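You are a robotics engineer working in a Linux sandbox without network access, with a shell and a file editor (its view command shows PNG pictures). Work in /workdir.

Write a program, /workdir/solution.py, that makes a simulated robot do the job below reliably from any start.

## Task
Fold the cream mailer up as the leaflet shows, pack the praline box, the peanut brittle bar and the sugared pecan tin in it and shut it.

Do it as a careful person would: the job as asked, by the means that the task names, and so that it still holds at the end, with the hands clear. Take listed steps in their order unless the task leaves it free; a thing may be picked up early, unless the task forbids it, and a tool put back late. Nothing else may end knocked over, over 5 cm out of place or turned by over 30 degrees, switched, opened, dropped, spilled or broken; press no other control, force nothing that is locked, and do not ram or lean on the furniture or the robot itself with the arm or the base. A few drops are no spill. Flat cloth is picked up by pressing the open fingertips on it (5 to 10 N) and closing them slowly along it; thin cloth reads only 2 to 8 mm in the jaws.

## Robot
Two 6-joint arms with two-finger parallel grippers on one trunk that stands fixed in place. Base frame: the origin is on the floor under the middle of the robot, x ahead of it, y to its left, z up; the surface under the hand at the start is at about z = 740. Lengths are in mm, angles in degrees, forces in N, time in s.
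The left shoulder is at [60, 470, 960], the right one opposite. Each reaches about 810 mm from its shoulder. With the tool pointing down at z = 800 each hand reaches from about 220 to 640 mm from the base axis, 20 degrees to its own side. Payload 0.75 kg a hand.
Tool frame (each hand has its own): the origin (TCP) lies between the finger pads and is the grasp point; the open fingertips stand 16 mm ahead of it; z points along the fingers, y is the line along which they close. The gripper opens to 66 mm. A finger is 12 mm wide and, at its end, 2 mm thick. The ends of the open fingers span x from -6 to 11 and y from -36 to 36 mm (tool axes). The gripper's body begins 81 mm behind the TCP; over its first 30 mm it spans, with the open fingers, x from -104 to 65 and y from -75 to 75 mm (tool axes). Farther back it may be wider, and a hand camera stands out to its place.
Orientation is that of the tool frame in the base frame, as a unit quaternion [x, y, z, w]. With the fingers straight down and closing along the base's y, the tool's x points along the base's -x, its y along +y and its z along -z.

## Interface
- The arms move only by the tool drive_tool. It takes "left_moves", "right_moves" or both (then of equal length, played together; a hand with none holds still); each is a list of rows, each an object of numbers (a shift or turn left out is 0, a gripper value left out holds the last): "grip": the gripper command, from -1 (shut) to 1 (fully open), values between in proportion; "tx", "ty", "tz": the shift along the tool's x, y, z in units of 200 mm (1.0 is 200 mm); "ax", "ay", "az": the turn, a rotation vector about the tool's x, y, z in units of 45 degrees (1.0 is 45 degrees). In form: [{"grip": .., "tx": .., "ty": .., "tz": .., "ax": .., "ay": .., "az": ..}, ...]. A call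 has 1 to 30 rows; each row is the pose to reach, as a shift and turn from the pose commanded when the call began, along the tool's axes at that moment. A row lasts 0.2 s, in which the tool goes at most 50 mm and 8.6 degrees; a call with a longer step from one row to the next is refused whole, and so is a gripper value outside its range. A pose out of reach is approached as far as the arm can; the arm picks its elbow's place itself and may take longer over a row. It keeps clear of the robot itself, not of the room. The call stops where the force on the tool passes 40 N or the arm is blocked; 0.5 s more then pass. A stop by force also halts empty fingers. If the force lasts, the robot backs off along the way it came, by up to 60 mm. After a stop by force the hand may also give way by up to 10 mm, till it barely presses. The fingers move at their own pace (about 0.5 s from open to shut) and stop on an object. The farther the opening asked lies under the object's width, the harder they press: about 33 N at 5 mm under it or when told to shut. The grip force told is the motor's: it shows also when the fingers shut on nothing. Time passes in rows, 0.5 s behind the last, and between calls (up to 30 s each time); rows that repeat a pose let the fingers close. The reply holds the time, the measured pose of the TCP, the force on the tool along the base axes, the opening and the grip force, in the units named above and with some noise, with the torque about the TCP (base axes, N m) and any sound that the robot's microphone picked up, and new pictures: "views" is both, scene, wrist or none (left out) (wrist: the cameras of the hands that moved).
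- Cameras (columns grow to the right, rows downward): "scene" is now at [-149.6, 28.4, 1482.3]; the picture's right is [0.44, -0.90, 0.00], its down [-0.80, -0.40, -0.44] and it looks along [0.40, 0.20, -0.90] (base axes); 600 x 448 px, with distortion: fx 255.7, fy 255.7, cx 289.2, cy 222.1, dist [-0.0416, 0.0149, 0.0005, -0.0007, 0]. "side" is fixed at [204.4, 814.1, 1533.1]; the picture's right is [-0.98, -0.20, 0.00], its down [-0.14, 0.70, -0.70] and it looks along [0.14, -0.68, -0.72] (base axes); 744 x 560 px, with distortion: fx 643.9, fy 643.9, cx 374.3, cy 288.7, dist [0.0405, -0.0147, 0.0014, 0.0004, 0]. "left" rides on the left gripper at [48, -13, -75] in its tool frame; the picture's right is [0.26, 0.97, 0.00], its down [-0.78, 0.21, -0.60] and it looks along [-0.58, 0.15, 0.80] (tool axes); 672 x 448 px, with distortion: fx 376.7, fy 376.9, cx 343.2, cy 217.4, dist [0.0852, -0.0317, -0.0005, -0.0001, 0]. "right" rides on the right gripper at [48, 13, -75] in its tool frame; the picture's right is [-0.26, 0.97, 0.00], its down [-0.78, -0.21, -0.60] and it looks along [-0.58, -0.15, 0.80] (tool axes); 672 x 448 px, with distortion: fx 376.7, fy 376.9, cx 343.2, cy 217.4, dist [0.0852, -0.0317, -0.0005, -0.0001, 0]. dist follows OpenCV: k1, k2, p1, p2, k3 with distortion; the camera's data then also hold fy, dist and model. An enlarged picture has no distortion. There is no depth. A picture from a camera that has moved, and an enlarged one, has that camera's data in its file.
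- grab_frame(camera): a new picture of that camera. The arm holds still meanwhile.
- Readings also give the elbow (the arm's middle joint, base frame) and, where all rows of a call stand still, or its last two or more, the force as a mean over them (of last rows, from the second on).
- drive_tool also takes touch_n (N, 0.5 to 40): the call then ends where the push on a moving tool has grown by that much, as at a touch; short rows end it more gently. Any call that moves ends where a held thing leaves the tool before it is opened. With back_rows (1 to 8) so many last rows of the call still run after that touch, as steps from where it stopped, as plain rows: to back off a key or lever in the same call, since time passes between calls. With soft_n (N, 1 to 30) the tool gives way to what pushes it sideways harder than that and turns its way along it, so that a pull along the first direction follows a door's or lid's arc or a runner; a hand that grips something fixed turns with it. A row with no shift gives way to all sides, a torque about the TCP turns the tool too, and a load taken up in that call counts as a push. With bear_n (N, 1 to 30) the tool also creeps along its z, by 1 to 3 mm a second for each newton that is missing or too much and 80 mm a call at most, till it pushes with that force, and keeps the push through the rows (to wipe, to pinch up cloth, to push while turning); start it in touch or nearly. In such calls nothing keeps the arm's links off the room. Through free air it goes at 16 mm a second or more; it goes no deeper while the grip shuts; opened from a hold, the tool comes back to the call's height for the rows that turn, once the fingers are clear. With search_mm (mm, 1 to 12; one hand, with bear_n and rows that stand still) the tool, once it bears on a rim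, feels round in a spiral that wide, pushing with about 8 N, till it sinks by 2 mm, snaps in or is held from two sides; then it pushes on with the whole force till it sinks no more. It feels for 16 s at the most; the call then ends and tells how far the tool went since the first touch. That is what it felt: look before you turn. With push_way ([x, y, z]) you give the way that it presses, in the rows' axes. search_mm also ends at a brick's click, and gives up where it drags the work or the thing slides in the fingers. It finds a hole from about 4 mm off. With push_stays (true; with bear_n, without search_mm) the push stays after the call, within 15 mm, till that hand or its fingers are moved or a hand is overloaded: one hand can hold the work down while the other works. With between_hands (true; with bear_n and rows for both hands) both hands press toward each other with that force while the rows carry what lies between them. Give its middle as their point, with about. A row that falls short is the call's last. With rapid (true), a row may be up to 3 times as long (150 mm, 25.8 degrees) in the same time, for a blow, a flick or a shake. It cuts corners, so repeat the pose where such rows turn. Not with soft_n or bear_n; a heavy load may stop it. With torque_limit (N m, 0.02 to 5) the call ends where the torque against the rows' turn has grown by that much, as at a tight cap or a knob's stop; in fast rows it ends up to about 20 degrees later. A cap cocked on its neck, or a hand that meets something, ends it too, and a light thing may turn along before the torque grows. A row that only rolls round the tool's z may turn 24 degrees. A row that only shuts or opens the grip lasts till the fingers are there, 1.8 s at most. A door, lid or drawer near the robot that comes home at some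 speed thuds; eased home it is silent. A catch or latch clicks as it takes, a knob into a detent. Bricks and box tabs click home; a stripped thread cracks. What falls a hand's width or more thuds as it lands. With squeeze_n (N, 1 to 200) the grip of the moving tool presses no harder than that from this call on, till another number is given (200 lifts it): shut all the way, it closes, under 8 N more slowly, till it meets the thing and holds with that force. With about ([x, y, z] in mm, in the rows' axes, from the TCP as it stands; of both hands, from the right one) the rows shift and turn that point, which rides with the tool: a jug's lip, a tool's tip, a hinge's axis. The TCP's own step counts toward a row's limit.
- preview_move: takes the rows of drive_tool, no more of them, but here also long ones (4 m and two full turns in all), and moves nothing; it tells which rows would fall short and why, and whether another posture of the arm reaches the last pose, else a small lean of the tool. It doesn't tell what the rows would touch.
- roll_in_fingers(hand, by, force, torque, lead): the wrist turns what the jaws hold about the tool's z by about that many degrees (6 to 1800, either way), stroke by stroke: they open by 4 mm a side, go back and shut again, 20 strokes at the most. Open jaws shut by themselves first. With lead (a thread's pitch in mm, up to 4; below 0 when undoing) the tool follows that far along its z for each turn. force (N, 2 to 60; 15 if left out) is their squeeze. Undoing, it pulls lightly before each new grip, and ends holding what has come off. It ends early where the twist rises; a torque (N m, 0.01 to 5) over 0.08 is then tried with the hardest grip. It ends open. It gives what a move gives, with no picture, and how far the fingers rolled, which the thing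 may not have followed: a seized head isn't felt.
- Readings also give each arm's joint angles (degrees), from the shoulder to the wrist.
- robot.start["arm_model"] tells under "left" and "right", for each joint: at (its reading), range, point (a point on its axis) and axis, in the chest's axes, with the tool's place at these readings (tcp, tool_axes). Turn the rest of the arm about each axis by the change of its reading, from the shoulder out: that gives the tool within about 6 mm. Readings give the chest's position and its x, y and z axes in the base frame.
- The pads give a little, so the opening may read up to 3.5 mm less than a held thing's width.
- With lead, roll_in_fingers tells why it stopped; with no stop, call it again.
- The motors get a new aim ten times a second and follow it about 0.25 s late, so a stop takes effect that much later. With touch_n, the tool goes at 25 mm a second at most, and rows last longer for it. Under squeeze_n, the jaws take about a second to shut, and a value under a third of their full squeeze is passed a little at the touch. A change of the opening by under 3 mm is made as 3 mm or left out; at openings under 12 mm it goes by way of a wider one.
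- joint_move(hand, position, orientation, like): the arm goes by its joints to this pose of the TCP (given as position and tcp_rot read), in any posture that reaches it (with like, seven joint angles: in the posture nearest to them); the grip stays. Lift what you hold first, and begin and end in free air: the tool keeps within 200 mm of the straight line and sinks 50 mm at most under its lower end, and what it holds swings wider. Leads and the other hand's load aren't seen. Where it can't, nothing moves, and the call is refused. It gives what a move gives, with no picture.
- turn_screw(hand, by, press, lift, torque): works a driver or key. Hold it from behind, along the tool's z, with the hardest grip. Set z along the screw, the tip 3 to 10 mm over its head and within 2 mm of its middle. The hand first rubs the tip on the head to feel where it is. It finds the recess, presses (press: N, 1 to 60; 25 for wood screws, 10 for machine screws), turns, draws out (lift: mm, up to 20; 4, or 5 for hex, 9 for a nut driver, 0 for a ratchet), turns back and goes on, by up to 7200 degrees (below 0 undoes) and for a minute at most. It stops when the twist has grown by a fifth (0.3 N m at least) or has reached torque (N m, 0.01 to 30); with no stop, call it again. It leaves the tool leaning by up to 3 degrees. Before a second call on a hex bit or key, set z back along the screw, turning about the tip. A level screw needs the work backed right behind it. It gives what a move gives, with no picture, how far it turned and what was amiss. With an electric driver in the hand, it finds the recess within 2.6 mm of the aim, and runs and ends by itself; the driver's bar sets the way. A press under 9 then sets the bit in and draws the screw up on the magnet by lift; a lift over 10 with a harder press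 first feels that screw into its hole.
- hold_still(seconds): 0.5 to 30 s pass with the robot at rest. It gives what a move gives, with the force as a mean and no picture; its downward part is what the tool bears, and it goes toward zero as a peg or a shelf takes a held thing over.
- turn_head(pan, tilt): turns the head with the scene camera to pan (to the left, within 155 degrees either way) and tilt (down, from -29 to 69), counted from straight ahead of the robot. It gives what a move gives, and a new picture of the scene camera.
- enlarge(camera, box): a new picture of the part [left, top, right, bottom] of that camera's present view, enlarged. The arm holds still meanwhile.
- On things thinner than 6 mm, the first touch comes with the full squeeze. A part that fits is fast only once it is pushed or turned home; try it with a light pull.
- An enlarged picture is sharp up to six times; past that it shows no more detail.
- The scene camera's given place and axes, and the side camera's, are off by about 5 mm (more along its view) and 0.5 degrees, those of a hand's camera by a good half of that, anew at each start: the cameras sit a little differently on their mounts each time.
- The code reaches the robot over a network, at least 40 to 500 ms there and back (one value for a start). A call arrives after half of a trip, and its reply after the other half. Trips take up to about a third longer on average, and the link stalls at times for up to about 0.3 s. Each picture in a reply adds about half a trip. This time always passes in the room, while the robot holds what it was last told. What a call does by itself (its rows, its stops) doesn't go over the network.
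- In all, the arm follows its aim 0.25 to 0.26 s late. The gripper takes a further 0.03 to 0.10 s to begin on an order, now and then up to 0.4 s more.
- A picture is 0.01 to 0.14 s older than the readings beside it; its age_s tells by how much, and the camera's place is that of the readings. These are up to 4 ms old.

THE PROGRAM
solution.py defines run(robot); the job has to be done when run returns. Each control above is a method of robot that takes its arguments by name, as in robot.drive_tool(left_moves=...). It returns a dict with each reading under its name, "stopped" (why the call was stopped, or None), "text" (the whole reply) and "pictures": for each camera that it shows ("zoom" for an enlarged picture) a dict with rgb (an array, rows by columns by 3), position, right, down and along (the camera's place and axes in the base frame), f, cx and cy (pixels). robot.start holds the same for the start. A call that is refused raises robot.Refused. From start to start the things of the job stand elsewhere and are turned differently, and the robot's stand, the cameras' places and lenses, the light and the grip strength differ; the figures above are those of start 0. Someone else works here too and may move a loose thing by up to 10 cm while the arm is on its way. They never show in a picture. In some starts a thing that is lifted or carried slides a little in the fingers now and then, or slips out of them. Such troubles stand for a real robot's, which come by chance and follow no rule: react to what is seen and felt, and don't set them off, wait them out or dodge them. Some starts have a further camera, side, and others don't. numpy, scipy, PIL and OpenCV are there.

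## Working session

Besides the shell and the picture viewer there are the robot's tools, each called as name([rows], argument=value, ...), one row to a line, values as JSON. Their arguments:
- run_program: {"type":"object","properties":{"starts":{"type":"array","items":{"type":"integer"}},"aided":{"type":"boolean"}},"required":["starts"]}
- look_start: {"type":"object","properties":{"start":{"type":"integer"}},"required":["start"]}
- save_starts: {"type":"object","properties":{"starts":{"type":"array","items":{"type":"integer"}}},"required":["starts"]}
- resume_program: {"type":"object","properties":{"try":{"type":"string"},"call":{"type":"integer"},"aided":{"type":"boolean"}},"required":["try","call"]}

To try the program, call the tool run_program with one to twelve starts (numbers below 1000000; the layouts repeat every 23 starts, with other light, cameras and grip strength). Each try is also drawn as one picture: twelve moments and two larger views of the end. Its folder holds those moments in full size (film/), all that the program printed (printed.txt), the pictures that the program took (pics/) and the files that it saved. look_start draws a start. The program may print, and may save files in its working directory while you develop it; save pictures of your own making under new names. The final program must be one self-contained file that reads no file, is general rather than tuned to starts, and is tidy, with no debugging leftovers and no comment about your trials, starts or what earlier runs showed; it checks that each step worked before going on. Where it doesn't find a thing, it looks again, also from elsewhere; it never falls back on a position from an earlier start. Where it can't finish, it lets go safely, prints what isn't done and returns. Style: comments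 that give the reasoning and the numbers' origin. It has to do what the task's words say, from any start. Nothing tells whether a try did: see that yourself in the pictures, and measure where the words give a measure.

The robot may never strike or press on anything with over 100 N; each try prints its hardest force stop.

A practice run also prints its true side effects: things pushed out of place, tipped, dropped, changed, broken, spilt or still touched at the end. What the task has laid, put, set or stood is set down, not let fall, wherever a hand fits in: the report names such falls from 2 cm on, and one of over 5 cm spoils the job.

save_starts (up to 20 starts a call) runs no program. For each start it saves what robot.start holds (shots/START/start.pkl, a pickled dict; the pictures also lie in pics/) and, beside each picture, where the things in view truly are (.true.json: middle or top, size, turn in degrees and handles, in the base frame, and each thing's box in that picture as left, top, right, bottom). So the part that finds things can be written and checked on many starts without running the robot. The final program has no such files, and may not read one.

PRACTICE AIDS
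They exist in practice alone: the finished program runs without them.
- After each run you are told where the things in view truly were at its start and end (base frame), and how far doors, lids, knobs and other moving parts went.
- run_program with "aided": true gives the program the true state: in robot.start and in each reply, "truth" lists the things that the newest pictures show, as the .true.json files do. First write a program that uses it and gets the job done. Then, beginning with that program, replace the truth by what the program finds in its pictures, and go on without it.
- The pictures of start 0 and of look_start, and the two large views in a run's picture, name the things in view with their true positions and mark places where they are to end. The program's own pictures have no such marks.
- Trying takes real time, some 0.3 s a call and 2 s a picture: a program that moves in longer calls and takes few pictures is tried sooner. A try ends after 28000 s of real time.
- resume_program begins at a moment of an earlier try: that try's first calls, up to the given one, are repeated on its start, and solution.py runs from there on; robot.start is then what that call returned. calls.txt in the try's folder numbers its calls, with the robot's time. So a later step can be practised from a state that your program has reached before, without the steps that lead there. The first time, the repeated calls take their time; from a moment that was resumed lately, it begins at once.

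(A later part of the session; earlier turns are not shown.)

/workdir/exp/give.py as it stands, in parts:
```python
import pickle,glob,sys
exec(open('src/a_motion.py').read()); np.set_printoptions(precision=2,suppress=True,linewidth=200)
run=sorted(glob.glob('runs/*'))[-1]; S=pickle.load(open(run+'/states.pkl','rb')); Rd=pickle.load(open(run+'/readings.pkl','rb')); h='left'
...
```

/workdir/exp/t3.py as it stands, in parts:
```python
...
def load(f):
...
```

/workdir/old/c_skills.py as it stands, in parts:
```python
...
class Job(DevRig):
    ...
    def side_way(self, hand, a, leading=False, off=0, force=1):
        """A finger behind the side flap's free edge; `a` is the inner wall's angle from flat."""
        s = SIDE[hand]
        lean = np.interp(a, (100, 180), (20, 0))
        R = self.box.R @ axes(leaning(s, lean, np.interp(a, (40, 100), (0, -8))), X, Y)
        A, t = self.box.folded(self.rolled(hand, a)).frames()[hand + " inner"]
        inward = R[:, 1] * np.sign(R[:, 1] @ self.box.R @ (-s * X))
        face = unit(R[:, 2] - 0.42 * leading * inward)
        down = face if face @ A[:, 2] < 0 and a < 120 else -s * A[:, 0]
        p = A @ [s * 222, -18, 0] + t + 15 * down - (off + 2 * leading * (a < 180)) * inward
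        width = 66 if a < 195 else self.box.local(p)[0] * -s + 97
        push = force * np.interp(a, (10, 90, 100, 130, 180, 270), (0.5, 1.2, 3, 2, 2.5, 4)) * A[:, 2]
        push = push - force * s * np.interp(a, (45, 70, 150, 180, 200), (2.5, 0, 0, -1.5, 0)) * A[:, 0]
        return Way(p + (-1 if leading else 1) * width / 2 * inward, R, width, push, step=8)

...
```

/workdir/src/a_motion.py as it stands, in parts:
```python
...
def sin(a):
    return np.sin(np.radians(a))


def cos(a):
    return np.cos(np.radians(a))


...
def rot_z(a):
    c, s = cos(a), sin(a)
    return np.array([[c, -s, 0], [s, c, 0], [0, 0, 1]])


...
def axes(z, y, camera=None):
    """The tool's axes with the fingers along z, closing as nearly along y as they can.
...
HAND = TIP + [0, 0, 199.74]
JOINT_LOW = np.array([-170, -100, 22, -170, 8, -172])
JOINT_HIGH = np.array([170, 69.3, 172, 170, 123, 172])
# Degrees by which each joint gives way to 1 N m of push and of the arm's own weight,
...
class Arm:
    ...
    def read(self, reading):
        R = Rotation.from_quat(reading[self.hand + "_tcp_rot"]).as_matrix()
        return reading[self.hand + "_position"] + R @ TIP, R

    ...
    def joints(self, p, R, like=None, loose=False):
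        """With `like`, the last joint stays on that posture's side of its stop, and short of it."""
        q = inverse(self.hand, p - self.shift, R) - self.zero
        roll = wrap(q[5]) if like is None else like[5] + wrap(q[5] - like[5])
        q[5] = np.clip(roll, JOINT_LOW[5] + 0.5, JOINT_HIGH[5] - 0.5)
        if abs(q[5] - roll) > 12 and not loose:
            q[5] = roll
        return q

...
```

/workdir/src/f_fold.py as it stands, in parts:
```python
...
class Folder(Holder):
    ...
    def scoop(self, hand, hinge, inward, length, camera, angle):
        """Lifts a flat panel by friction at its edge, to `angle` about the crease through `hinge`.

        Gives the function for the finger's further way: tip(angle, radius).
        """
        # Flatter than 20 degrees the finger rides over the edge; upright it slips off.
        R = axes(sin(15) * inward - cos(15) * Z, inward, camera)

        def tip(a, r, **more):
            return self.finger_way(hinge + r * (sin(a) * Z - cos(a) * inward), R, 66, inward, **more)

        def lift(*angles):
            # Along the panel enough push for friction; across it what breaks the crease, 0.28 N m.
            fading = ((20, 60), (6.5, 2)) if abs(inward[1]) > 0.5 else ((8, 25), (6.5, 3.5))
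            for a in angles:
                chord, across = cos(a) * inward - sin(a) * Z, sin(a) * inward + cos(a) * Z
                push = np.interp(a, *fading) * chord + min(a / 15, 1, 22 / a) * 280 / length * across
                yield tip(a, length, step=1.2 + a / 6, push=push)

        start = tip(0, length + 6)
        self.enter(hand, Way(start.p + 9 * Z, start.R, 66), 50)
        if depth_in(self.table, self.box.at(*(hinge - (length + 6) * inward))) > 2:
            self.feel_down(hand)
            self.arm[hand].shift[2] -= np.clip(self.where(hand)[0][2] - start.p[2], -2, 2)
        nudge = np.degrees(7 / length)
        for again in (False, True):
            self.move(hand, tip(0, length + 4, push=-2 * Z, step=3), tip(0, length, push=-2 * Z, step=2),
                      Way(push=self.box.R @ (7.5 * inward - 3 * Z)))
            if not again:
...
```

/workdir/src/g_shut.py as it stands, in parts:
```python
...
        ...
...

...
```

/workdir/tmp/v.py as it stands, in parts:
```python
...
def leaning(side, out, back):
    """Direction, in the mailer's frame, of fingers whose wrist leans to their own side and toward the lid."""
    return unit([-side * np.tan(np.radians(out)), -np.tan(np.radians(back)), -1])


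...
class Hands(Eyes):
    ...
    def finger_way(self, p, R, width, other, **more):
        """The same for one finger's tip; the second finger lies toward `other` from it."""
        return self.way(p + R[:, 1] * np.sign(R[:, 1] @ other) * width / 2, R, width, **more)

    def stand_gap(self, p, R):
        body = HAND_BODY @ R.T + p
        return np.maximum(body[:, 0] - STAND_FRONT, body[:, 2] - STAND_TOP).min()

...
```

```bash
        self.move("left", *[tip(a, 62.3, step=8) for a in (50, 40, 30)], tip(25, 75))
        self.leave("left", 90)
        self.look({"front": 27})

    def fold_front(self):
        self.hold("right", "floor's back")
        hinge, rest = np.array([-22, -44, CARD / 2]), self.box.angles["front"]

        def tip(a, off=0, force=1.0):
            """A finger 14 mm behind the wall's edge; it leans aside as it nears the holder."""
            lean = np.interp(a, (60, 110), (30, 15))
            R = axes(leaning(-1, np.interp(a, (60, 110), (0, 20)), -lean), Y, -X)
            along, across = sin(a) * Z - cos(a) * Y, sin(a) * Y + cos(a) * Z
            slant = max(90 - lean - a, 0)
            p = hinge + 62.3 * along - CARD / 2 * across - 14 * (cos(slant) * along + sin(slant) * across) - off * Y
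            push = force * np.clip(a - rest, 0, a / 2) / 10 * (across - np.interp(a, (90, 125), (0.7, 0)) * along)
            return self.finger_way(p, R, np.interp(a, (90, 120), (66, 40)), Y, step=7, push=push)

        self.enter("left", tip(rest, 12), 90)
        self.move("left", tip(rest, 1), *[tip(a) for a in (*range(40, 131, 10), 137, 142) if a > rest + 3])
        self.pause(10)
        self.move("left", *[tip(a, force=(a - 85) / 56) for a in (130, 115, 100, 85)], tip(70, force=0))
        self.leave("left")
        self.look({"front": 85})

    def fold_back(self):
        """The lid, pinched from the side, is the lever; the table takes the push."""
        if self.box.angles["back"] < 60:
            self.hold("right", "floor's back")
        rest, flat = self.box.angles["back"], Mailer([0, 0, 0], np.eye(3))

        def grip(a, off=0, width=None, force=0.0, facing=0):
            p = flat.folded({"back": a}).on("lid", -62 - off, 171, CARD / 2)
            R = rot(max(a, facing) * X) @ axes(sin(62) * X - cos(62) * Y, Z, Y)
            return self.way(p, R, width, -force * np.interp(a, (50, 90, 143), (1, 3, 5)) * Z, step=12)

        # While the lid is low the hand keeps steeper than it, to stay off the table.
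        self.enter("left", grip(rest, 88, 66, facing=68))
        self.move("left", grip(rest, 0, 66, facing=68), grip(max(rest, 44), 0, 50, facing=58),
                  grip(max(rest, 49), 0, 25), Way(width=0), Way(), Way(), Way())
        self.check_pinch("left", "lid")
        self.release()
        self.move("left", *[grip(a, force=1) for a in (*range(60, 131, 10), 137, 143) if a > rest])
        self.pause(10)
        self.move("left", *[grip(a, force=(a - 85) / 56) for a in (130, 115, 100, 85)])
        self.move("left", Way(width=50), Way(), Way(), grip(85, 95))
        self.leave("left")
        self.look({"back": 82})

    def fold_ear(self, hand, wall):
        s, name, end = SIDE[hand], f"{hand} {wall} ear", 1 if wall == "back" else -1
        self.hold(OTHER[hand], "wall")

        def tip(a, force=3, off=0, out=0):
            """The shut fingers, low on the ear's outside, so that the wall takes little of the push."""
            swing = np.interp(a, (0, 150), (10, -15))
            R = self.box.R @ axes([-s * sin(51) * cos(swing), -end * sin(51) * sin(swing), -cos(51)], X, -Y)
            A, t = self.box.folded({name: a, wall: np.interp(a, (0, 90), (self.box.angles[wall], 90))}).frames()[name]
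            across, deep = A[:, 2], self.box.R[:, 1]
            off += 5.5 * abs(across @ R[:, 0]) + 2 * abs(across @ R[:, 1])      # half the tip's size
            # Past square, a push toward the wall would bend that outward for good.
            push = force * (across - np.interp(a, (80, 120), (0, 1)) * (across @ deep) * deep)
            return Way(A @ [s * (119.8 + out), end * 66, 0] + t - off * across, R, 0, push, step=7)

        rest = self.box.angles[name]
        self.enter(hand, tip(rest, 0, 10, 45), 90)
        self.move(hand, tip(rest, 0, 8), *[tip(a) for a in (*range(0, 136, 15), 145) if a >= rest - 3])
        self.pause(5)
        self.move(hand, *[tip(a, 0) for a in (130, 110, 90, 70)], self.way([s * 165, 0, 25]))
        self.leave(hand, 30)
        self.look({name: 84})

    def crease_side(self, hand):
        s = SIDE[hand]
        self.hold(OTHER[hand], "wall")
        tip = self.scoop(hand, np.array([s * 93.3, -22, 0]), -s * X, 128.7, Y, 30)
        self.move(hand, *[tip(a, 128.7, step=12) for a in (20, 12)], tip(10, 142))
        self.leave(hand)
        self.look(rolled(hand, 12))

    def side_way(self, hand, a, leading, off=0, force=1):
        """A finger 15 mm behind the side flap's free edge: the one nearer the middle if `leading`."""
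        s = SIDE[hand]
        R = self.box.R @ axes(leaning(s, np.interp(a, (100, 180), (20, 0)), np.interp(a, (40, 100), (0, -8))), X, Y)
        A, t = self.box.folded(rolled(hand, a)).frames()[hand + " inner"]
        inward = R[:, 1] * np.sign(R[:, 1] @ self.box.R @ (-s * X))
        face = unit(R[:, 2] - 0.42 * leading * inward)      # a finger's back slopes by 0.42
        down = face if face @ A[:, 2] < 0 and a < 120 else -s * A[:, 0]
        p = A @ [s * 222, -18, 0] + t + 15 * down - (off + 2 * leading * (a < 180)) * inward
        # At the end the other finger stays on the outer wall.
        width = 66 if a < 195 else 97 - s * self.box.local(p)[0]
        push = (np.interp(a, (10, 90, 100, 130, 180, 270), (0.5, 1.2, 3, 2, 2.5, 4)) * A[:, 2]
                - s * np.interp(a, (45, 70, 150, 180, 200), (2.5, 0, 0, -1.5, 0)) * A[:, 0])
        return Way(p + (-1 if leading else 1) * width / 2 * inward, R, width, force * push, step=8)

    def raise_side(self, hand):
        """With the trailing finger, as the leading one does not get under so low a flap."""
        self.hold(OTHER[hand], "wall")
        rest = self.box.angles[hand + " outer"]
        self.enter(hand, self.side_way(hand, rest, False, 14, 0), 60)
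        self.move(hand, self.side_way(hand, rest, False, 1, 0),
                  *[self.side_way(hand, a, False) for a in (rest, 16, 20, 25, *range(30, 111, 10)) if a >= rest])
        self.pause(5)
        self.move(hand, *[self.side_way(hand, a, False, 0, 0) for a in (90, 75, 60, 45)], self.side_way(hand, 40, False, 8, 0))
        self.leave(hand, 135)
        self.look(rolled(hand, 50))

    def roll_side(self, hand):
        """Rolls the flap over the ears, pinches the double wall and pushes its tab down into the slot."""
        self.hold(OTHER[hand], "wall")
        rest = sum(self.box.angles[f"{hand} {name}"] for name in ("outer", "top", "inner"))
        self.enter(hand, self.side_way(hand, rest, True, 14, 0), 135)
        angles = (rest, 45, 52, *range(60, 121, 10), 135, 150, 165, *range(180, 271, 10))
        self.move(hand, self.side_way(hand, rest, True, 1, 0), *[self.side_way(hand, a, True) for a in angles if a >= rest])
        out = SIDE[hand] * self.box.R[:, 0]
        self.move(hand, Way(self.where(hand)[0], width=0, push=3 * out), *[Way(push=3 * out)] * 3)
        # A light pinch lets the outer finger slide while the inner one takes its wall down.
        p = self.where(hand)[0]
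        for squeeze, force in ((12, 18), (12, 26), (18, 32)):
            self.move(hand, *[Way(p, push=7 * out - force * Z)] * 4, squeeze_n=squeeze)
        self.move(hand, Way(self.where(hand)[0]))
        self.move(hand, Way(width=40), Way(), Way(), squeeze_n=200)
        self.leave(hand)
        self.look(rolled(hand, 270))
E
cat > src/g_shut.py <<'E'


class Shutter(Folder):
    """Packs the open box and shuts it."""

    def lean_back(self):
        """The gripper is wider than the box is deep, so back wall and lid have to lean out of its way."""
        self.hold("left", "top")
        R = self.box.R @ axes(leaning(1, 30, -25), Y, -X)

        def tip(a, off=0):
            return Way(self.box.folded({"back": a}).on("tuck", 10, 232, CARD + 4 + off), R, 0, step=14)

        self.enter("right", tip(90, 10), 200)
        self.move("right", *[tip(a) for a in (80, 70, 60)], Way(), Way(), tip(80, 10))
        self.leave("right")
        self.look({"back": 64})

    def pack(self, name):
        """Stacks the item in the middle, as the wings and the tuck flap will hang down along the walls."""
        self.release()
        hand, handy = self.take(name)
        if not handy:
            self.stow(np.array([self.box.at(x, y, 0)[:2] for x in (-135, 0, 135) for y in (-44, 50, 140)]))
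            return
        s, offset = SIDE[hand], self.carried[2]
        p, held = self.arm[hand].aim
        R = self.box.R @ reaching(-s * X, np.degrees(np.arccos(-held[2, 2])))
        layer = len(self.packed)
        # The fingers' backs need more room, the deeper they go; the leaning back wall gives it.
        y = 12 if layer == 0 else 7
        at = lambda x, y, z: self.box.at(x, y, z) - R @ offset
        foot = CARD + ITEM_HEIGHT * layer
        self.move(hand, Way(at(s * 210, -10, 30), R, loose=True))
        self.look()
        self.check_load()
        self.move(hand, Way(at(s * 190, -10, 85), R), Way(at(0, -10, 85)), Way(at(0, y, 70)))
        self.set_down(at(0, y, foot))
        self.move(hand, Way(at(0, y, 75), step=12), Way(at(0, 0, 95)))
        self.leave(hand)
        self.packed.append(name)
        self.look()

    def crease_tuck(self):
        """Twists the flap in a pinch, and so brings the back wall upright.

        Its spring against the front wall is all that holds the lid shut, so it is bent to 100 only.
        """
        self.hold("left", "top")
        rest, bent = self.box.angles["back"], self.box.angles["tuck"]

        def grip(a, back, off=0, width=None):
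            A, t = self.box.folded({"back": back, "tuck": a}).frames()["tuck"]
            z = -sin(80) * X - cos(80) * Y
            return Way(A @ (np.array([42, 218, CARD / 2]) - off * z) + t, A @ axes(z, Z, Y), width, step=14)

        self.enter("right", grip(bent, rest, 60, 50), 170)
        self.move("right", grip(bent, rest), Way(width=0), Way(), Way())
        self.check_pinch("right", "tuck flap")
        self.move("right", *[grip(a, np.interp(a - bent, (0, 40), (rest, 90))) for a in (10, 20, 30, 45, 60, 75, 90, 100) if a > bent])
        self.pause(3)
        self.move("right", *[grip(a, 90) for a in (90, 78, 66)], Way(width=30), Way(), grip(60, 90, 60))
        self.leave("right", 160)
        self.look({"back": 89, "tuck": 56})

    def crease_wing(self, hand):
        """By a twist, as a push hard enough to break the crease would turn the box round."""
        s, name = SIDE[hand], hand + " wing"
        self.hold(OTHER[hand], "top")
        rest, z = self.box.angles[name], -s * cos(55) * X - sin(55) * Y

        def grip(a, off=0, width=None):
            A, t = self.box.folded({name: a}).frames()[name]
            return Way(A @ (np.array([s * 102, 148, CARD / 2]) - off * z) + t, A @ axes(z, Z, -Y), width, step=14)

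        self.enter(hand, grip(rest, 50, 40), 160)
        self.move(hand, grip(rest), Way(width=0), Way(), Way())
        self.check_pinch(hand, "wing")
        self.move(hand, *[grip(a) for a in (10, 20, 30, 45, 58) if a > rest], Way())
        self.move(hand, grip(45), grip(34), Way(width=24), Way(), grip(30, 50))
        self.leave(hand, 150)
        self.look({name: 28})

    def fold_wing(self, hand):
        """Pinches the wing flat on the lid. It then stays past square and clears the side wall."""
        s, name = SIDE[hand], hand + " wing"
        self.hold(OTHER[hand], "top")

        def tip(a, off=0, out=0, force=0):
            """One finger on the wing's outside; the other closes in on the lid's back."""
            frames = self.box.folded({name: a}).frames()
            (A, t), (L, lid) = frames[name], frames["lid"]
            p = A @ [s * (122 + out), 154, -off - np.interp(a, (0, 25, 90, 180), (7, 2, 1.5, 0))] + t
            width = 66 if a <= 90 else min(66, (p - lid) @ L[:, 2] + np.interp(a, (90, 130, 175), (22, 4, 0)))
            push = force * (A[:, 2] - 0.6 * (a < 50) * s * A[:, 0] - 0.5 * (a < 130) * L[:, 1])
            return Way(p - width / 2 * L[:, 2], L @ axes(-s * cos(15) * X - sin(15) * Y, Z, -Y), width, push, step=8)

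        rest = self.box.angles[name]
        self.enter(hand, tip(rest - 10, 8, 45), 150)
        self.move(hand, tip(rest - 10, 4), *[tip(a, force=np.interp(a, (40, 90, 130, 150), (1, 2.5, 3, 0)))
                                             for a in (rest, *range(45, 136, 15), 145, 155, 165, 172) if a >= rest])
        self.move(hand, Way(width=0), Way(), Way(), squeeze_n=12)
        self.pause(4)
        self.move(hand, *[tip(a) for a in (160, 145, 130, 115, 100)], tip(90, 30), squeeze_n=200)
        self.leave(hand, 130)
        self.look({name: 102})

    def crease_lid(self):
        self.hold("right", "top")
        R = self.box.R @ axes(leaning(-1, 35, 0), Y, -X)

        def tip(a, off=0, force=0):
            A, t = self.box.folded({"lid": a}).frames()["lid"]
            p = A @ [20, 174, -off - np.interp(a, (0, 24, 48), (14, 8, 1))] + t
            return Way(p, R, 0, force * (A[:, 2] - 0.5 * (a < 40) * A[:, 1]), step=8)

        self.enter("left", tip(0, 12), 215)
        self.move("left", tip(0), *[tip(a, force=np.interp(a, (16, 32), (5, 2))) for a in range(8, 65, 8)])
        self.pause(3)
        self.move("left", *[tip(a) for a in (52, 40, 30)])
        self.leave("left", 180)
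        self.look({"lid": 33})

    def tuck_in(self):
        """One finger on the lid and one on the tuck flap bend the flap under and steer it behind the wall."""
        self.hold("right", "top")
        along = self.box.R[:, 0]

        def facing(y):
            down = np.cross(y, along)
            return axes(cos(12) * down + sin(12) * along, y, -along), down

        def span(lid, tuck, up=0, off=0, on_lid=0, on_tuck=0):
            frames = self.box.folded({"lid": lid, "tuck": tuck}).frames()
            (L, l), (T, t) = frames["lid"], frames["tuck"]
            a, b = L @ [15, 165, -off] + l, T @ [15, 227, 0] + t
            R, down = facing(unit(a - b))
            return Way((a + b) / 2 - (up + 1.2) * down, R, np.linalg.norm(a - b), on_lid * L[:, 2] + on_tuck * T[:, 2], step=5)

        def push(lid, width=66, up=0, force=4):
            """The rear finger alone; the front one opens away from the wall."""
            L, l = self.box.folded({"lid": lid}).frames()["lid"]
            y = self.box.R @ rot(np.interp(lid, (62, 80), (24, 0)) * X) @ Y
            R, down = facing(y)
            return Way(L @ [15, 165, 0] + l - width / 2 * y - (up + 1.2) * down, R, width, force * L[:, 2], step=5)

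        tuck = self.box.angles["tuck"]
        self.enter("left", span(38, tuck, 30, 3), 180)
        self.move("left", span(38, tuck, 8, 3))
        # The flap stops on the wings at 115; its edge then passes 10 mm behind the front wall.
        for stage in ([span(40, tuck, 0, 3, 0, 1), span(41, max(tuck, 68), 0, 3, 0, 3), span(42, 80, 0, 3, 0, 4)],
                      [span(42, 92, 0, 3, 0, 5), span(42, 104, 0, 2, 0, 6), span(43, 116, 0, 0, 1, 7)],
                      [span(50, 116, 0, 0, 2.5, 7), span(56, 116, 0, 0, 3, 7), span(62, 115, 0, 0, 3, 7)]):
            self.move("left", *stage, Way(push=stage[-1].push))
        self.move("left", push(62, 46), push(62, 56), push(64))
        self.move("left", *[push(a) for a in (70, 78, 84, 90, 93)])
        self.pause(10)
        self.move("left", push(86, force=0), push(86, up=40, force=0))
        self.leave("left", 130)
        self.look({"lid": 91, "tuck": 89})
E
cat > src/h_run.py <<'E'


# ------------------------------------------------------------------ the job

class Job(Shutter):

    def __init__(self, robot):
        super().__init__(robot)
        self.packed = []

    def begin(self):
        for hand in HANDS:
            self.park(hand)
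        self.face_table()
        self.look_flat()
        for hand in HANDS:
            self.learn_mount(hand)
        self.calibrate()

    def steps(self):
        """What to do, how, and how to tell that it is done; in the leaflet's order."""

        def at(name, low, high=180):
            return lambda: low < self.box.angles[name] < high

        def side(hand, low):
            return lambda: sum(self.box.angles[name] for name in rolled(hand, 0)) > low

        yield "find the mailer", self.begin, (), None
        yield "lay the blank straight", self.place, (), None
        yield "crease the back wall", self.crease_back, (), at("back", 25)
        yield "crease the front wall", self.crease_front, (), at("front", 15)
        yield "fold the front wall up", self.fold_front, (), at("front", 70)
        yield "fold the back wall up", self.fold_back, (), at("back", 65)
        for hand in HANDS:
            for wall in ("back", "front"):
                yield f"fold the {hand} {wall} ear in", self.fold_ear, (hand, wall), at(f"{hand} {wall} ear", 65)
        for hand in HANDS[::-1]:
            yield f"crease the {hand} side", self.crease_side, (hand,), side(hand, 7)
            yield f"raise the {hand} side", self.raise_side, (hand,), side(hand, 38)
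            yield f"lock the {hand} side", self.roll_side, (hand,), side(hand, 250)
        yield "lean the lid back", self.lean_back, (), at("back", 0, 68)
        for name in ITEMS:
            yield f"pack the {name}", self.pack, (name,), lambda: name in self.packed
        yield "fold the tuck flap", self.crease_tuck, (), at("tuck", 40)
        for hand in HANDS[::-1]:
            yield f"crease the {hand} wing", self.crease_wing, (hand,), at(hand + " wing", 15)
            yield f"fold the {hand} wing", self.fold_wing, (hand,), at(hand + " wing", 92)
        yield "crease the lid", self.crease_lid, (), at("lid", 20)
        yield "shut the lid", self.tuck_in, (), at("lid", 84)

    def attempt(self, what, step, arguments, done):
        for _ in range(4):
            if done and done():
                return
            try:
                step(*arguments)
                if not done:
                    return
            except Trouble as trouble:
                print(f"Trying to {what}: {trouble}")
                self.retreat()
        if not (done and done()):
            raise Trouble(f"could not {what}")

    def retreat(self):
        """Sets down what is carried, lets go and parks both hands, the holder last."""
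        for hand in HANDS:
            if hand != self.holder[0] and not self.parked(hand):
                self.move(hand, Way(self.where(hand)[0], width=min(self.reading[hand + "_width"] + 20, 66)), Way(), squeeze_n=200)
                self.leave(hand, 110, 40)
        self.release()


def run(robot):
    job = Job(robot)
    steps = list(job.steps())
    job.work()
E
python - <<'E'
s=open('/workdir/src/h_run.py').read()
s=s[:s.index('def run(robot)')].rstrip()+'''

    def work(self):
        try:
            for step in self.steps():
                self.attempt(*step)
            self.release()
            print("The mailer is folded, packed and shut.")
        except Trouble as trouble:
            print(f"Not done: {trouble}")
            self.retreat()


def run(robot):
    Job(robot).work()
'''
open('/workdir/src/h_run.py','w').write(s)
s=open('/workdir/src/d_eyes.py').read()
s=s.replace('''    def park(self, hand):
        """Beside the table's middle, out of the scene camera's way."""
        place = np.array([270, -SIDE[hand] * 480, 960])
        if np.linalg.norm(self.arm[hand].aim[0] - place) > 30:
            self.jump(hand, place, axes(-Z, Y))
''','''    def parked(self, hand):
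        return np.linalg.norm(self.arm[hand].aim[0] - PARKING * [1, -SIDE[hand], 1]) < 40

    def park(self, hand):
        if not self.parked(hand):
            self.jump(hand, PARKING * [1, -SIDE[hand], 1], axes(-Z, Y))
''')
s=s.replace('''# Lean outward''','''PARKING = np.array([270, 480, 960])     # the left hand's place out of the scene camera's way
# Lean outward''')
s=s.replace('''        self.mount = {}
''','''        self.mount = {}
        self.box = None         # the mailer, with its floor down
        self.tilt = 0           # how far the floor is in fact raised about the back crease
''')
s=s.replace('''    def hand_view(''','''    def look(self, expected=None):
        self.box = self.box.folded(expected or {})
        view = self.enlarged([self.box.at(x, y, z) for x in (-235, 235) for y, z in ((-125, 0), (-125, 60), (260, 0), (130, 215))])
        self.fit(view, expected or {})

    def hand_view(''')
open('/workdir/src/d_eyes.py','w').write(s)
E
cat > src/z_dev.py <<'E'


# ================= dev layer
import pickle,os,sys,time,glob,traceback
DRY=os.environ.get('DRY')
np.set_printoptions(precision=1,suppress=True,linewidth=200)
LOG=open('log.txt','w')
def log(*a): print(*a,file=LOG,flush=True)
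def myname(n): return n[13:].replace('lid wing','wing').replace('wall top','top').replace(' wall','').replace(' flap','')
def short(n): return ''.join(w[0] for w in n.replace('wing','W').replace('top','T').replace('tuck','K').replace('lid','D').split())
KNOWN={}
def pivot(n):
    P=PANELS[n]; y={'front ear':-76.1,'back ear':76.4,'wing':147.9}.get(n.split(' ',1)[-1],P[1][1]); return P[1][0],y,1.5
def true_mailer(T,known=KNOWN):
    ms=[t for t in T if t['name']=='cream mailer']; parts={myname(t['name']):t for t in T if 'now' in t}
    known.update({n:t['now'] for n,t in parts.items()})
    if not ms: return None
    m=ms[0]; hid=[]
    for n in parts:
        k=PANELS[n][0]
        while k!='floor':
            if k not in parts and k not in hid: hid.append(k)
            k=PANELS[k][0]
    mk=lambda x:Mailer(x[:3],rot_z(x[3])@rot([x[4],x[5],0]),{**known,**dict(zip(hid,x[6:]))})
    def res(x):
        b=mk(x); F=b.frames(); o=[b.at(0,0,1.5)-m['centre'],[wrap(x[3]-m['yaw']),np.hypot(x[4],x[5])-m['tilt']],[.003*(v-known.get(k,0)) for k,v in zip(hid,x[6:])]]
        for n,t in parts.items(): o+=[F[n][0]@pivot(n)+F[n][1]-t['pivot'],60*(F[n][0]@PANELS[n][2]-t['axis'])]
        return np.concatenate(o)
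    x=least_squares(res,[*m['centre'],m['yaw'],-m['tilt']-.01,0.01,*[known.get(k,0) for k in hid]],loss='soft_l1',max_nfev=15).x
    if m['tilt']<.6 and abs(x[2]-740)<1.5: x[2]=740; x[4:6]=0
    x[6:]=wrap(x[6:]-60)+60; known.update(zip(hid,x[6:]))
    return mk(x)
def floor_down(b):
    R=rot_z(b.yaw); return Mailer(np.r_[(b.at(0,44,1.5)-R@[0,44,1.5])[:2],740],R,b.angles),np.degrees(np.arcsin(-b.R[2,1]))
class Count:
    def __init__(s,robot): s._r=robot; s.n=0; s.start=robot.start; s.Refused=robot.Refused; s.last={}; s.pos={}
    def __getattr__(s,name):
        def f(**k):
            s.n+=1; r=getattr(s._r,name)(**k)
            if name=='preview_move': return r
            o=[]
            for l in r['text'].split('\n'):
                if any(w in l for w in ('sound','heard','click','thud')): o.append(l)
            if r.get('stopped'): o.append('STOP '+r['stopped'][:60])
            for t in r.get('truth',[]):
                if 'now' in t:
                    n=short(myname(t['name']))
                    if abs(t['now']-s.last.get(n,0))>2: s.last[n]=t['now']; o.append(f"{n}={t['now']:.0f}")
                elif t['name'] in ITEMS or t['name']=='cream mailer':
                    v=np.r_[t['centre'],t['yaw'],t['tilt']]; n=t['name'].split()[-1]
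                    if abs(v-s.pos.get(n,0)).max()>1: s.pos[n]=v; o.append(f"{n}{np.round(v-[0,0,740,0,0]).astype(int)}".replace('  ',' '))
            s.note=' '.join(o)
            return r
        return f
class Dev(Job):
    TRUE=True; STOP=None; looks=[]; states={}
    def call(s,name,**k):
        r=Job.call(s,name,**k)
        if s.robot.note and name not in('drive_tool',): log(f'  #{s.robot.n} {name[:5]}',s.robot.note)
        return r
    def move_both(s,ways,**k):
        try: Job.move_both(s,ways,**k)
        finally:
            o=[]
            for h in ways:
                p,R=s.where(h); b=s.box or Mailer([0,0,0],np.eye(3)); f=lambda v:','.join(f'{x:.0f}' for x in v)
                o.append(f"{h[0].upper()} {f(b.local(p))} e{f((p-s.arm[h].aim[0])@b.R)} w{s.reading[h+'_width']:.0f}")
            fr=sys._getframe(1); fr=fr.f_back if fr.f_code.co_name=='move' else fr
            log(f'  #{s.robot.n} {fr.f_code.co_name}',*o,'|',getattr(s.robot,'note',''))
    def fit(s,view,expected):
        T=s.reading.get('truth'); b=true_mailer(T) if T else None; prior=(s.box.origin,s.box.R,s.box.angles,s.tilt)
        pic=s.reading['pictures']['zoom']; t0=time.time()
        s.looks.append(dict(n=s.robot.n,step=s.step,pic={**pic,'rgb':cv2.imencode('.png',pic['rgb'])[1]},camera=view.camera,prior=prior,expected=expected,holder=s.holder,packed=list(s.packed),
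            hands={h:(*s.where(h),s.reading[h+'_width']) for h in HANDS},true=b and (b.origin,b.R,b.angles),truth=T))
        if s.TRUE and b: s.box,s.tilt=floor_down(b)
        else:
            Job.fit(s,view,expected)
            o=f'  #{s.robot.n} SEE {s.box.origin[:2]} {s.box.yaw:.1f} tilt{s.tilt:.0f} '+' '.join(f'{short(n)}{v:.0f}' for n,v in s.box.angles.items() if n in expected or abs(v-prior[2][n])>3)
            if b:
                c,tl=floor_down(b); o+=f' ERR {(s.box.origin-c.origin)[:2]} {wrap(s.box.yaw-c.yaw):.1f} '+' '.join(f'{short(n)}{v-c.angles[n]:+.0f}' for n,v in s.box.angles.items() if abs(v-c.angles[n])>4)
            log(o,f'({time.time()-t0:.1f}s)')
    def calibrate(s):
        Job.calibrate(s); T=s.reading.get('truth'); b=true_mailer(T) if T else None
        log('CAL',s.arm['left'].zero,s.arm['right'].zero,s.scene_error,b and ((s.box.origin-b.origin)[:2],round(wrap(s.box.yaw-b.yaw),1)))
    def attempt(s,what,step,arguments,done):
        if s.skip:
            if what!=s.skip: return
            s.skip=None
        s.step=what; log(f"== #{s.robot.n} t{s.reading['t']:.0f} {what}")
        st={k:v for k,v in s.__dict__.items() if k not in('robot','reading','arm','box','scene','skip')}
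        s.states[s.robot.n]=pickle.dumps((st,{h:a.__dict__ for h,a in s.arm.items()},s.box and (s.box.origin,s.box.R,s.box.angles),getattr(s,'scene',None) and {k:v for k,v in s.scene.__dict__.items() if k not in('rgb','light','dark')},KNOWN,{k:v for k,v in s.reading.items() if k not in('pictures','arm_model')}))
        pickle.dump(s.states,open('states.pkl','wb'))
        if what==s.STOP: raise KeyboardInterrupt
        n=[0]
        def again(*a):
            n[0]+=1
            if n[0]>1: print('again:',what,f'#{s.robot.n}'); log('== again',what)
            if n[0]>s.TRIES: raise KeyboardInterrupt
            try: step(*a)
            except Trouble as t: log('TROUBLE',t); raise
        Job.attempt(s,what,again,arguments,done)
    skip=None; TRIES=4
def run(robot):
    g=Dev(Count(robot)); g.robot.note=''; t0=time.time()
    if RESUME:
        st,arms,box,scene,kn,rd=pickle.loads(pickle.load(open(f'/workdir/runs/{RESUME[0]}/states.pkl','rb'))[RESUME[1]])
        g.__dict__.update(st); g.box=box and Mailer(*box); KNOWN.update(kn); g.robot.n=RESUME[1]; g.skip=g.step; g.reading={**rd,**robot.start}
        g.scene=View.__new__(View); g.scene.__dict__.update(scene)
        for h in HANDS: g.arm[h].__dict__.update(arms[h])
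    try: g.work()
    except KeyboardInterrupt: print('stopped at',g.step)
    except Exception: print(traceback.format_exc()[-700:])
    finally:
        pickle.dump(g.looks,open('looks.pkl','wb')); log(f"END t{g.reading['t']:.0f} real {time.time()-t0:.0f}")
E
cat > mk.sh <<'E'
#!/bin/bash
# mk.sh final | mk.sh 'python lines for the dev build'
cd /workdir; cat src/[a-h]_*.py > tmp/v.py
if [ "$1" = final ]; then cp tmp/v.py solution.py; else (cat tmp/v.py src/z_dev.py; echo "RESUME=None"; echo "$1") > solution.py; fi
python -m py_compile solution.py
E
cat > dry.py <<'E'
"""kinematic dry run of the folding steps: reach, stand and hand-hand gaps for several work places"""
import sys,pickle,os,itertools; sys.path.insert(0,'/workdir/tmp'); os.chdir('/workdir/tmp')
exec(open('/workdir/tmp/v.py').read())
def short(n): return ''.join(w[0] for w in n.replace('wing','W').replace('top','T').replace('tuck','K').replace('lid','D').split())
exec(open('/workdir/src/chk.py').read())
np.set_printoptions(precision=0,suppress=True,linewidth=200)
class R0:
    start=pickle.load(open('/workdir/shots/4/start.pkl','rb')); Refused=KeyError
class Dry(Job):
    def where(s,h): return s.arm[h].aim
    def call(s,*a,**k): pass
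    def look(s,e=None): s.box=s.box.folded(e or {})
    def begin(s):
        for h in HANDS: s.park(h)
    def place(s): pass
    def check_pinch(s,*a): pass
    def check_load(s): pass
    def feel_down(s,*hs):
        for h in hs: s.move(h,Way(s.arm[h].aim[0]-8*Z))
    def take(s,name):
        c,yaw={'p':([400,-330,740],30),'e':([350,330,740],100),'u':([450,300,740],0)}['p' if 'pral' in name else 'e' if 'pean' in name else 'u']; c=np.array(c,float)
        h='left' if c[1]>0 else 'right'; p,R,handy=s.grasp(h,name,c,yaw); s.jump(h,p+30*Z,R); s.carried=(h,name,R.T@(c-p)); return h,True
    def note(s,k,v): s.w[k]=min(s.w.get(k,999),v)
    def jump(s,h,p,R,like=None):
        a=s.arm[h]; a.q=a.joints(np.array(p,float),R,like,True); a.sent=a.command(a.q,0*a.q,0*Z); s.note('jump',joint_room(a.q)+3); s.note('stand',s.stand_gap(*a.sent)-4)
    def move_both(s,ways,**k):
        for h,w in ways.items():
            a=s.arm[h]; rows=a.plan(w)
            for r in rows:
                s.note('room',joint_room(np.r_[r[0][:5],0])); s.note('stand',s.stand_gap(*r[4])-4); s.note('leaflet',s.leaflet_gap(HAND_BODY@r[4][1].T+r[4][0]))
            if OTHERS and not s.parked(OTHER[h]):
                o=s.arm[OTHER[h]]; tree=cKDTree(np.vstack(list(hand_parts(o.width).values()))@o.aim[1].T+o.aim[0])
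                for r in rows[::3]: s.note('other',tree.query(np.vstack(list(hand_parts(r[3]).values()))@r[4][1].T+r[4][0])[0].min()-4)
            a.q,a.lead,a.push,a.width,a.sent=rows[-1]
    def attempt(s,what,step,arguments,done):
        s.w={}
        try: step(*arguments)
        except Trouble as t: print('   ',what,t); s.holder=(None,None); [s.park(h) for h in HANDS]; s.box=s.box.folded(GOOD[what]); return
        GOOD.setdefault(what,s.box.angles); bad={k:round(v) for k,v in s.w.items() if v<{'room':1.5,'jump':3,'stand':7,'other':3,'leaflet':0}[k]}
        if bad: print('   ',what,bad)
GOOD={}; OTHERS=len(sys.argv)<2
import collections; GOOD=collections.defaultdict(dict)
for cx,cy,yaw,foot,z in eval(sys.argv[1]) if len(sys.argv)>1 else [(373,0,-90,627,0)]:
    print(cx,cy,yaw,z); g=Dry(R0); g.box=Mailer([cx,cy,740],rot_z(yaw)); g.table=np.array([[180,-700],[900,-700],[900,700],[180,700.]]); g.leaflet=np.array([[foot,-170],[900,-170],[900,170],[foot,170.]])
    for h in HANDS: g.arm[h].zero=z*np.array([0,1,0,3,0,5.])
    for st in g.steps(): g.attempt(*st)
E
./mk.sh ''; python dry.py; python dry.py '[(365,0,-90,618,0),(378,15,-92,700,1),(378,-15,-88,700,-1),(390,0,-90,700,0),(355,0,-94,700,0)]'
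```

```text
373 0 -90 0
    crease the back wall {'stand': 7}
    crease the front wall {'stand': 7, 'other': -3}
    fold the front wall up {'stand': -3}
    shut the lid the left arm does not reach [369. -15. 920.], joints [ 50.  59.  19.  22. 103. -33.]
365 0 -90 0
    crease the back wall {'stand': 1}
    crease the front wall {'stand': 2}
    fold the front wall up {'stand': -9}
378 15 -92 1
    fold the front wall up {'stand': 4}
    raise the left side the left arm does not reach [366. 190. 792.], joints [ 34.  20. 116.  27.  35. 184.]
    lock the left side the left arm does not reach [369. 239. 867.], joints [ 27.   7. 119.  21.  46. 184.]
378 -15 -88 -1
    crease the back wall {'stand': 4}
    crease the front wall {'stand': 4}
    fold the front wall up {'stand': -11}
    fold the back wall up the left arm does not reach [318.  45. 818.], joints [ 54.  36. 131. 170.  60. -48.]
    shut the lid the left arm does not reach [375. -21. 921.], joints [ 50.  64.  11.  26. 106. -25.]
390 0 -90 0
    shut the lid the left arm does not reach [386.  -6. 921.], joints [ 48.  63.  11.  23. 108. -34.]
355 0 -94 0
    crease the back wall {'stand': -8}
    crease the front wall {'stand': -7}
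    fold the front wall up {'stand': -15}
    raise the left side the left arm does not reach [351. 197. 793.], joints [ 34.  19. 119.  31.  35. 186.]
```

```bash
cd /workdir; python - <<'E'
import pickle
st=pickle.load(open('shots/4/start.pkl','rb')); print([j['range'] for j in st['arm_model']['left']['joints']] if 'joints' in st['arm_model']['left'] else st['arm_model']['left'].keys())
s=open('src/f_fold.py').read()
s=s.replace('''        # Flatter than 20 degrees the finger rides over the edge; upright it slips off.
        R = axes(sin(15) * inward - cos(15) * Z, inward, camera)

        def tip(a, r, **more):
            return self.finger_way(hinge + r * (sin(a) * Z - cos(a) * inward), R, 66, inward, **more)
''','''
        def tip(a, r, **more):
            R = axes(sin(lean) * inward - cos(lean) * Z, inward, camera)
            return self.finger_way(hinge + r * (sin(a) * Z - cos(a) * inward), R, 66, inward, **more)
''')
s=s.replace('''        start = tip(0, length + 6)
''','''        # Leaning by over 20 degrees the finger rides over the edge, by under 10 it slips off.
        for lean in (15, 14, 13, 12, 11):
            start = tip(0, length + 6)
            if self.stand_gap(start.p, start.R) > 13:
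                break
''')
s=s.replace("lean = np.interp(a, (60, 110), (30, 15))","lean = np.interp(a, (30, 60, 110), (15, 25, 15))")
s=s.replace("np.interp(a, (40, 100), (0, -8)))","-8)")
open('src/f_fold.py','w').write(s)
s=open('src/g_shut.py').read()
s=s.replace('span(38, tuck, 30, 3), 180)','span(38, tuck, 25, 3), 0)')
open('src/g_shut.py','w').write(s)
s=open('src/a_motion.py').read()
s=s.replace('> 12 and not loose','> 16 and not loose')
open('src/a_motion.py','w').write(s)
E
./mk.sh '';python dry.py '[(365,0,-90,618,0),(378,15,-92,700,1),(378,-15,-88,700,-1),(390,0,-90,700,0),(355,0,-94,700,0)]'
```

```text
dict_keys(['at', 'range', 'point', 'axis', 'slides', 'tcp', 'tool_axes'])
365 0 -90 0
    crease the back wall {'stand': 6}
    crease the front wall {'stand': 6}
    fold the front wall up {'stand': 6}
    raise the right side the right arm does not reach [ 348. -197.  793.], joints [ 38.  16. 126.  30.  22. 190.]
    lock the right side the right arm does not reach [ 351. -266.  867.], joints [ 27.   0. 130.  24.  37. 188.]
378 15 -92 1
    raise the left side the left arm does not reach [366. 181. 808.], joints [ 38.  16. 120.  22.  27. 188.]
    lock the left side the left arm does not reach [370. 195. 832.], joints [ 36.  12. 120.  21.  32. 189.]
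378 -15 -88 -1
    crease the back wall {'stand': 4}
    crease the front wall {'stand': 4}
    fold the back wall up the left arm does not reach [318.  45. 818.], joints [ 54.  36. 131. 170.  60. -48.]
    raise the right side the right arm does not reach [ 368. -212.  793.], joints [ 33.  18. 124.  35.  25. 188.]
    lock the right side the right arm does not reach [ 371. -223.  815.], joints [ 32.  15. 124.  32.  29. 190.]
    shut the lid the left arm does not reach [373. -28. 888.], joints [ 50.  66.  13.  25. 102. -26.]
390 0 -90 0
    shut the lid the left arm does not reach [385. -12. 888.], joints [ 48.  63.  19.  22. 101. -36.]
355 0 -94 0
    crease the back wall {'stand': -2}
    crease the front wall {'stand': -2}
    fold the front wall up {'stand': 3}
    raise the left side the left arm does not reach [350. 177. 786.], joints [ 40.  19. 122.  30.  23. 188.]
```

```bash
cd /workdir; python - <<'E'
import pickle
st=pickle.load(open('shots/4/start.pkl','rb')); print(st['arm_model']['left']['range'])
s=open('src/f_fold.py').read()
s=s.replace('''        R = self.box.R @ axes(leaning(s, np.interp(a, (100, 180), (20, 0)), -8), X, Y)
''','''        lean = np.interp(a, (100, 180), (20, 0))
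        # Leaning, the wrist runs out of roll, so the hand is turned a little as well.
        R = self.box.R @ axes(leaning(s, lean, np.interp(a, (40, 100), (0, -8))), rot_z(-s * 0.6 * lean) @ X, Y)
''')
open('src/f_fold.py','w').write(s)
s=open('src/g_shut.py').read()
s=s.replace('cos(12) * down + sin(12) * along','cos(16) * down + sin(16) * along').replace('[15, 165,','[0, 165,').replace('[15, 227,','[0, 227,').replace('(up + 1.2)','(up + 1.4)')
open('src/g_shut.py','w').write(s)
s=open('src/a_motion.py').read()
s=s.replace('[-170, -100, 22, -170, 8, -172]','[-170, -100, 22, -176, 8, -172]').replace('[170, 69.3, 172, 170, 123, 172]','[170, 69.3, 172, 176, 123, 172]')
open('src/a_motion.py','w').write(s)
E
./mk.sh '';python dry.py '[(365,0,-90,618,0),(378,15,-92,700,1),(378,-15,-88,700,-1),(390,0,-90,700,0),(355,0,-94,700,0),(375,0,-84,700,1)]'
```

```text
[[-175.0, 175.0], [-104.0, 70.0], [0.0, 0.0], [2.0, 178.0], [-175.0, 175.0], [-105.0, 126.0], [-175.0, 175.0]]
365 0 -90 0
    crease the back wall {'stand': 6}
    crease the front wall {'stand': 6}
    fold the front wall up {'stand': 6}
378 15 -92 1
378 -15 -88 -1
    crease the back wall {'stand': 4}
    crease the front wall {'stand': 4}
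390 0 -90 0
355 0 -94 0
    crease the back wall {'stand': -2}
    crease the front wall {'stand': -2}
    fold the front wall up {'stand': 3}
375 0 -84 1
```

```bash
cd /workdir; sed -i 's/22, -176, 8/22, -174, 8/; s/172, 176, 123/172, 174, 123/' src/a_motion.py; sed -i 's/axes(sin(62) \* X - cos(62) \* Y, Z, Y)/axes(sin(65) * X - cos(65) * Y, Z, Y)/' src/f_fold.py
./mk.sh 'Dev.STOP="crease the back wall"';python dry.py '[(365,-15,-88,618,-1),(378,-15,-88,700,-1),(378,15,-94,700,1)]'
```

```text
365 -15 -88 -1
    crease the back wall {'stand': 0}
    crease the front wall {'stand': -1}
    fold the front wall up {'stand': -3}
378 -15 -88 -1
    crease the back wall {'stand': 4}
    crease the front wall {'stand': 4}
378 15 -94 1
```

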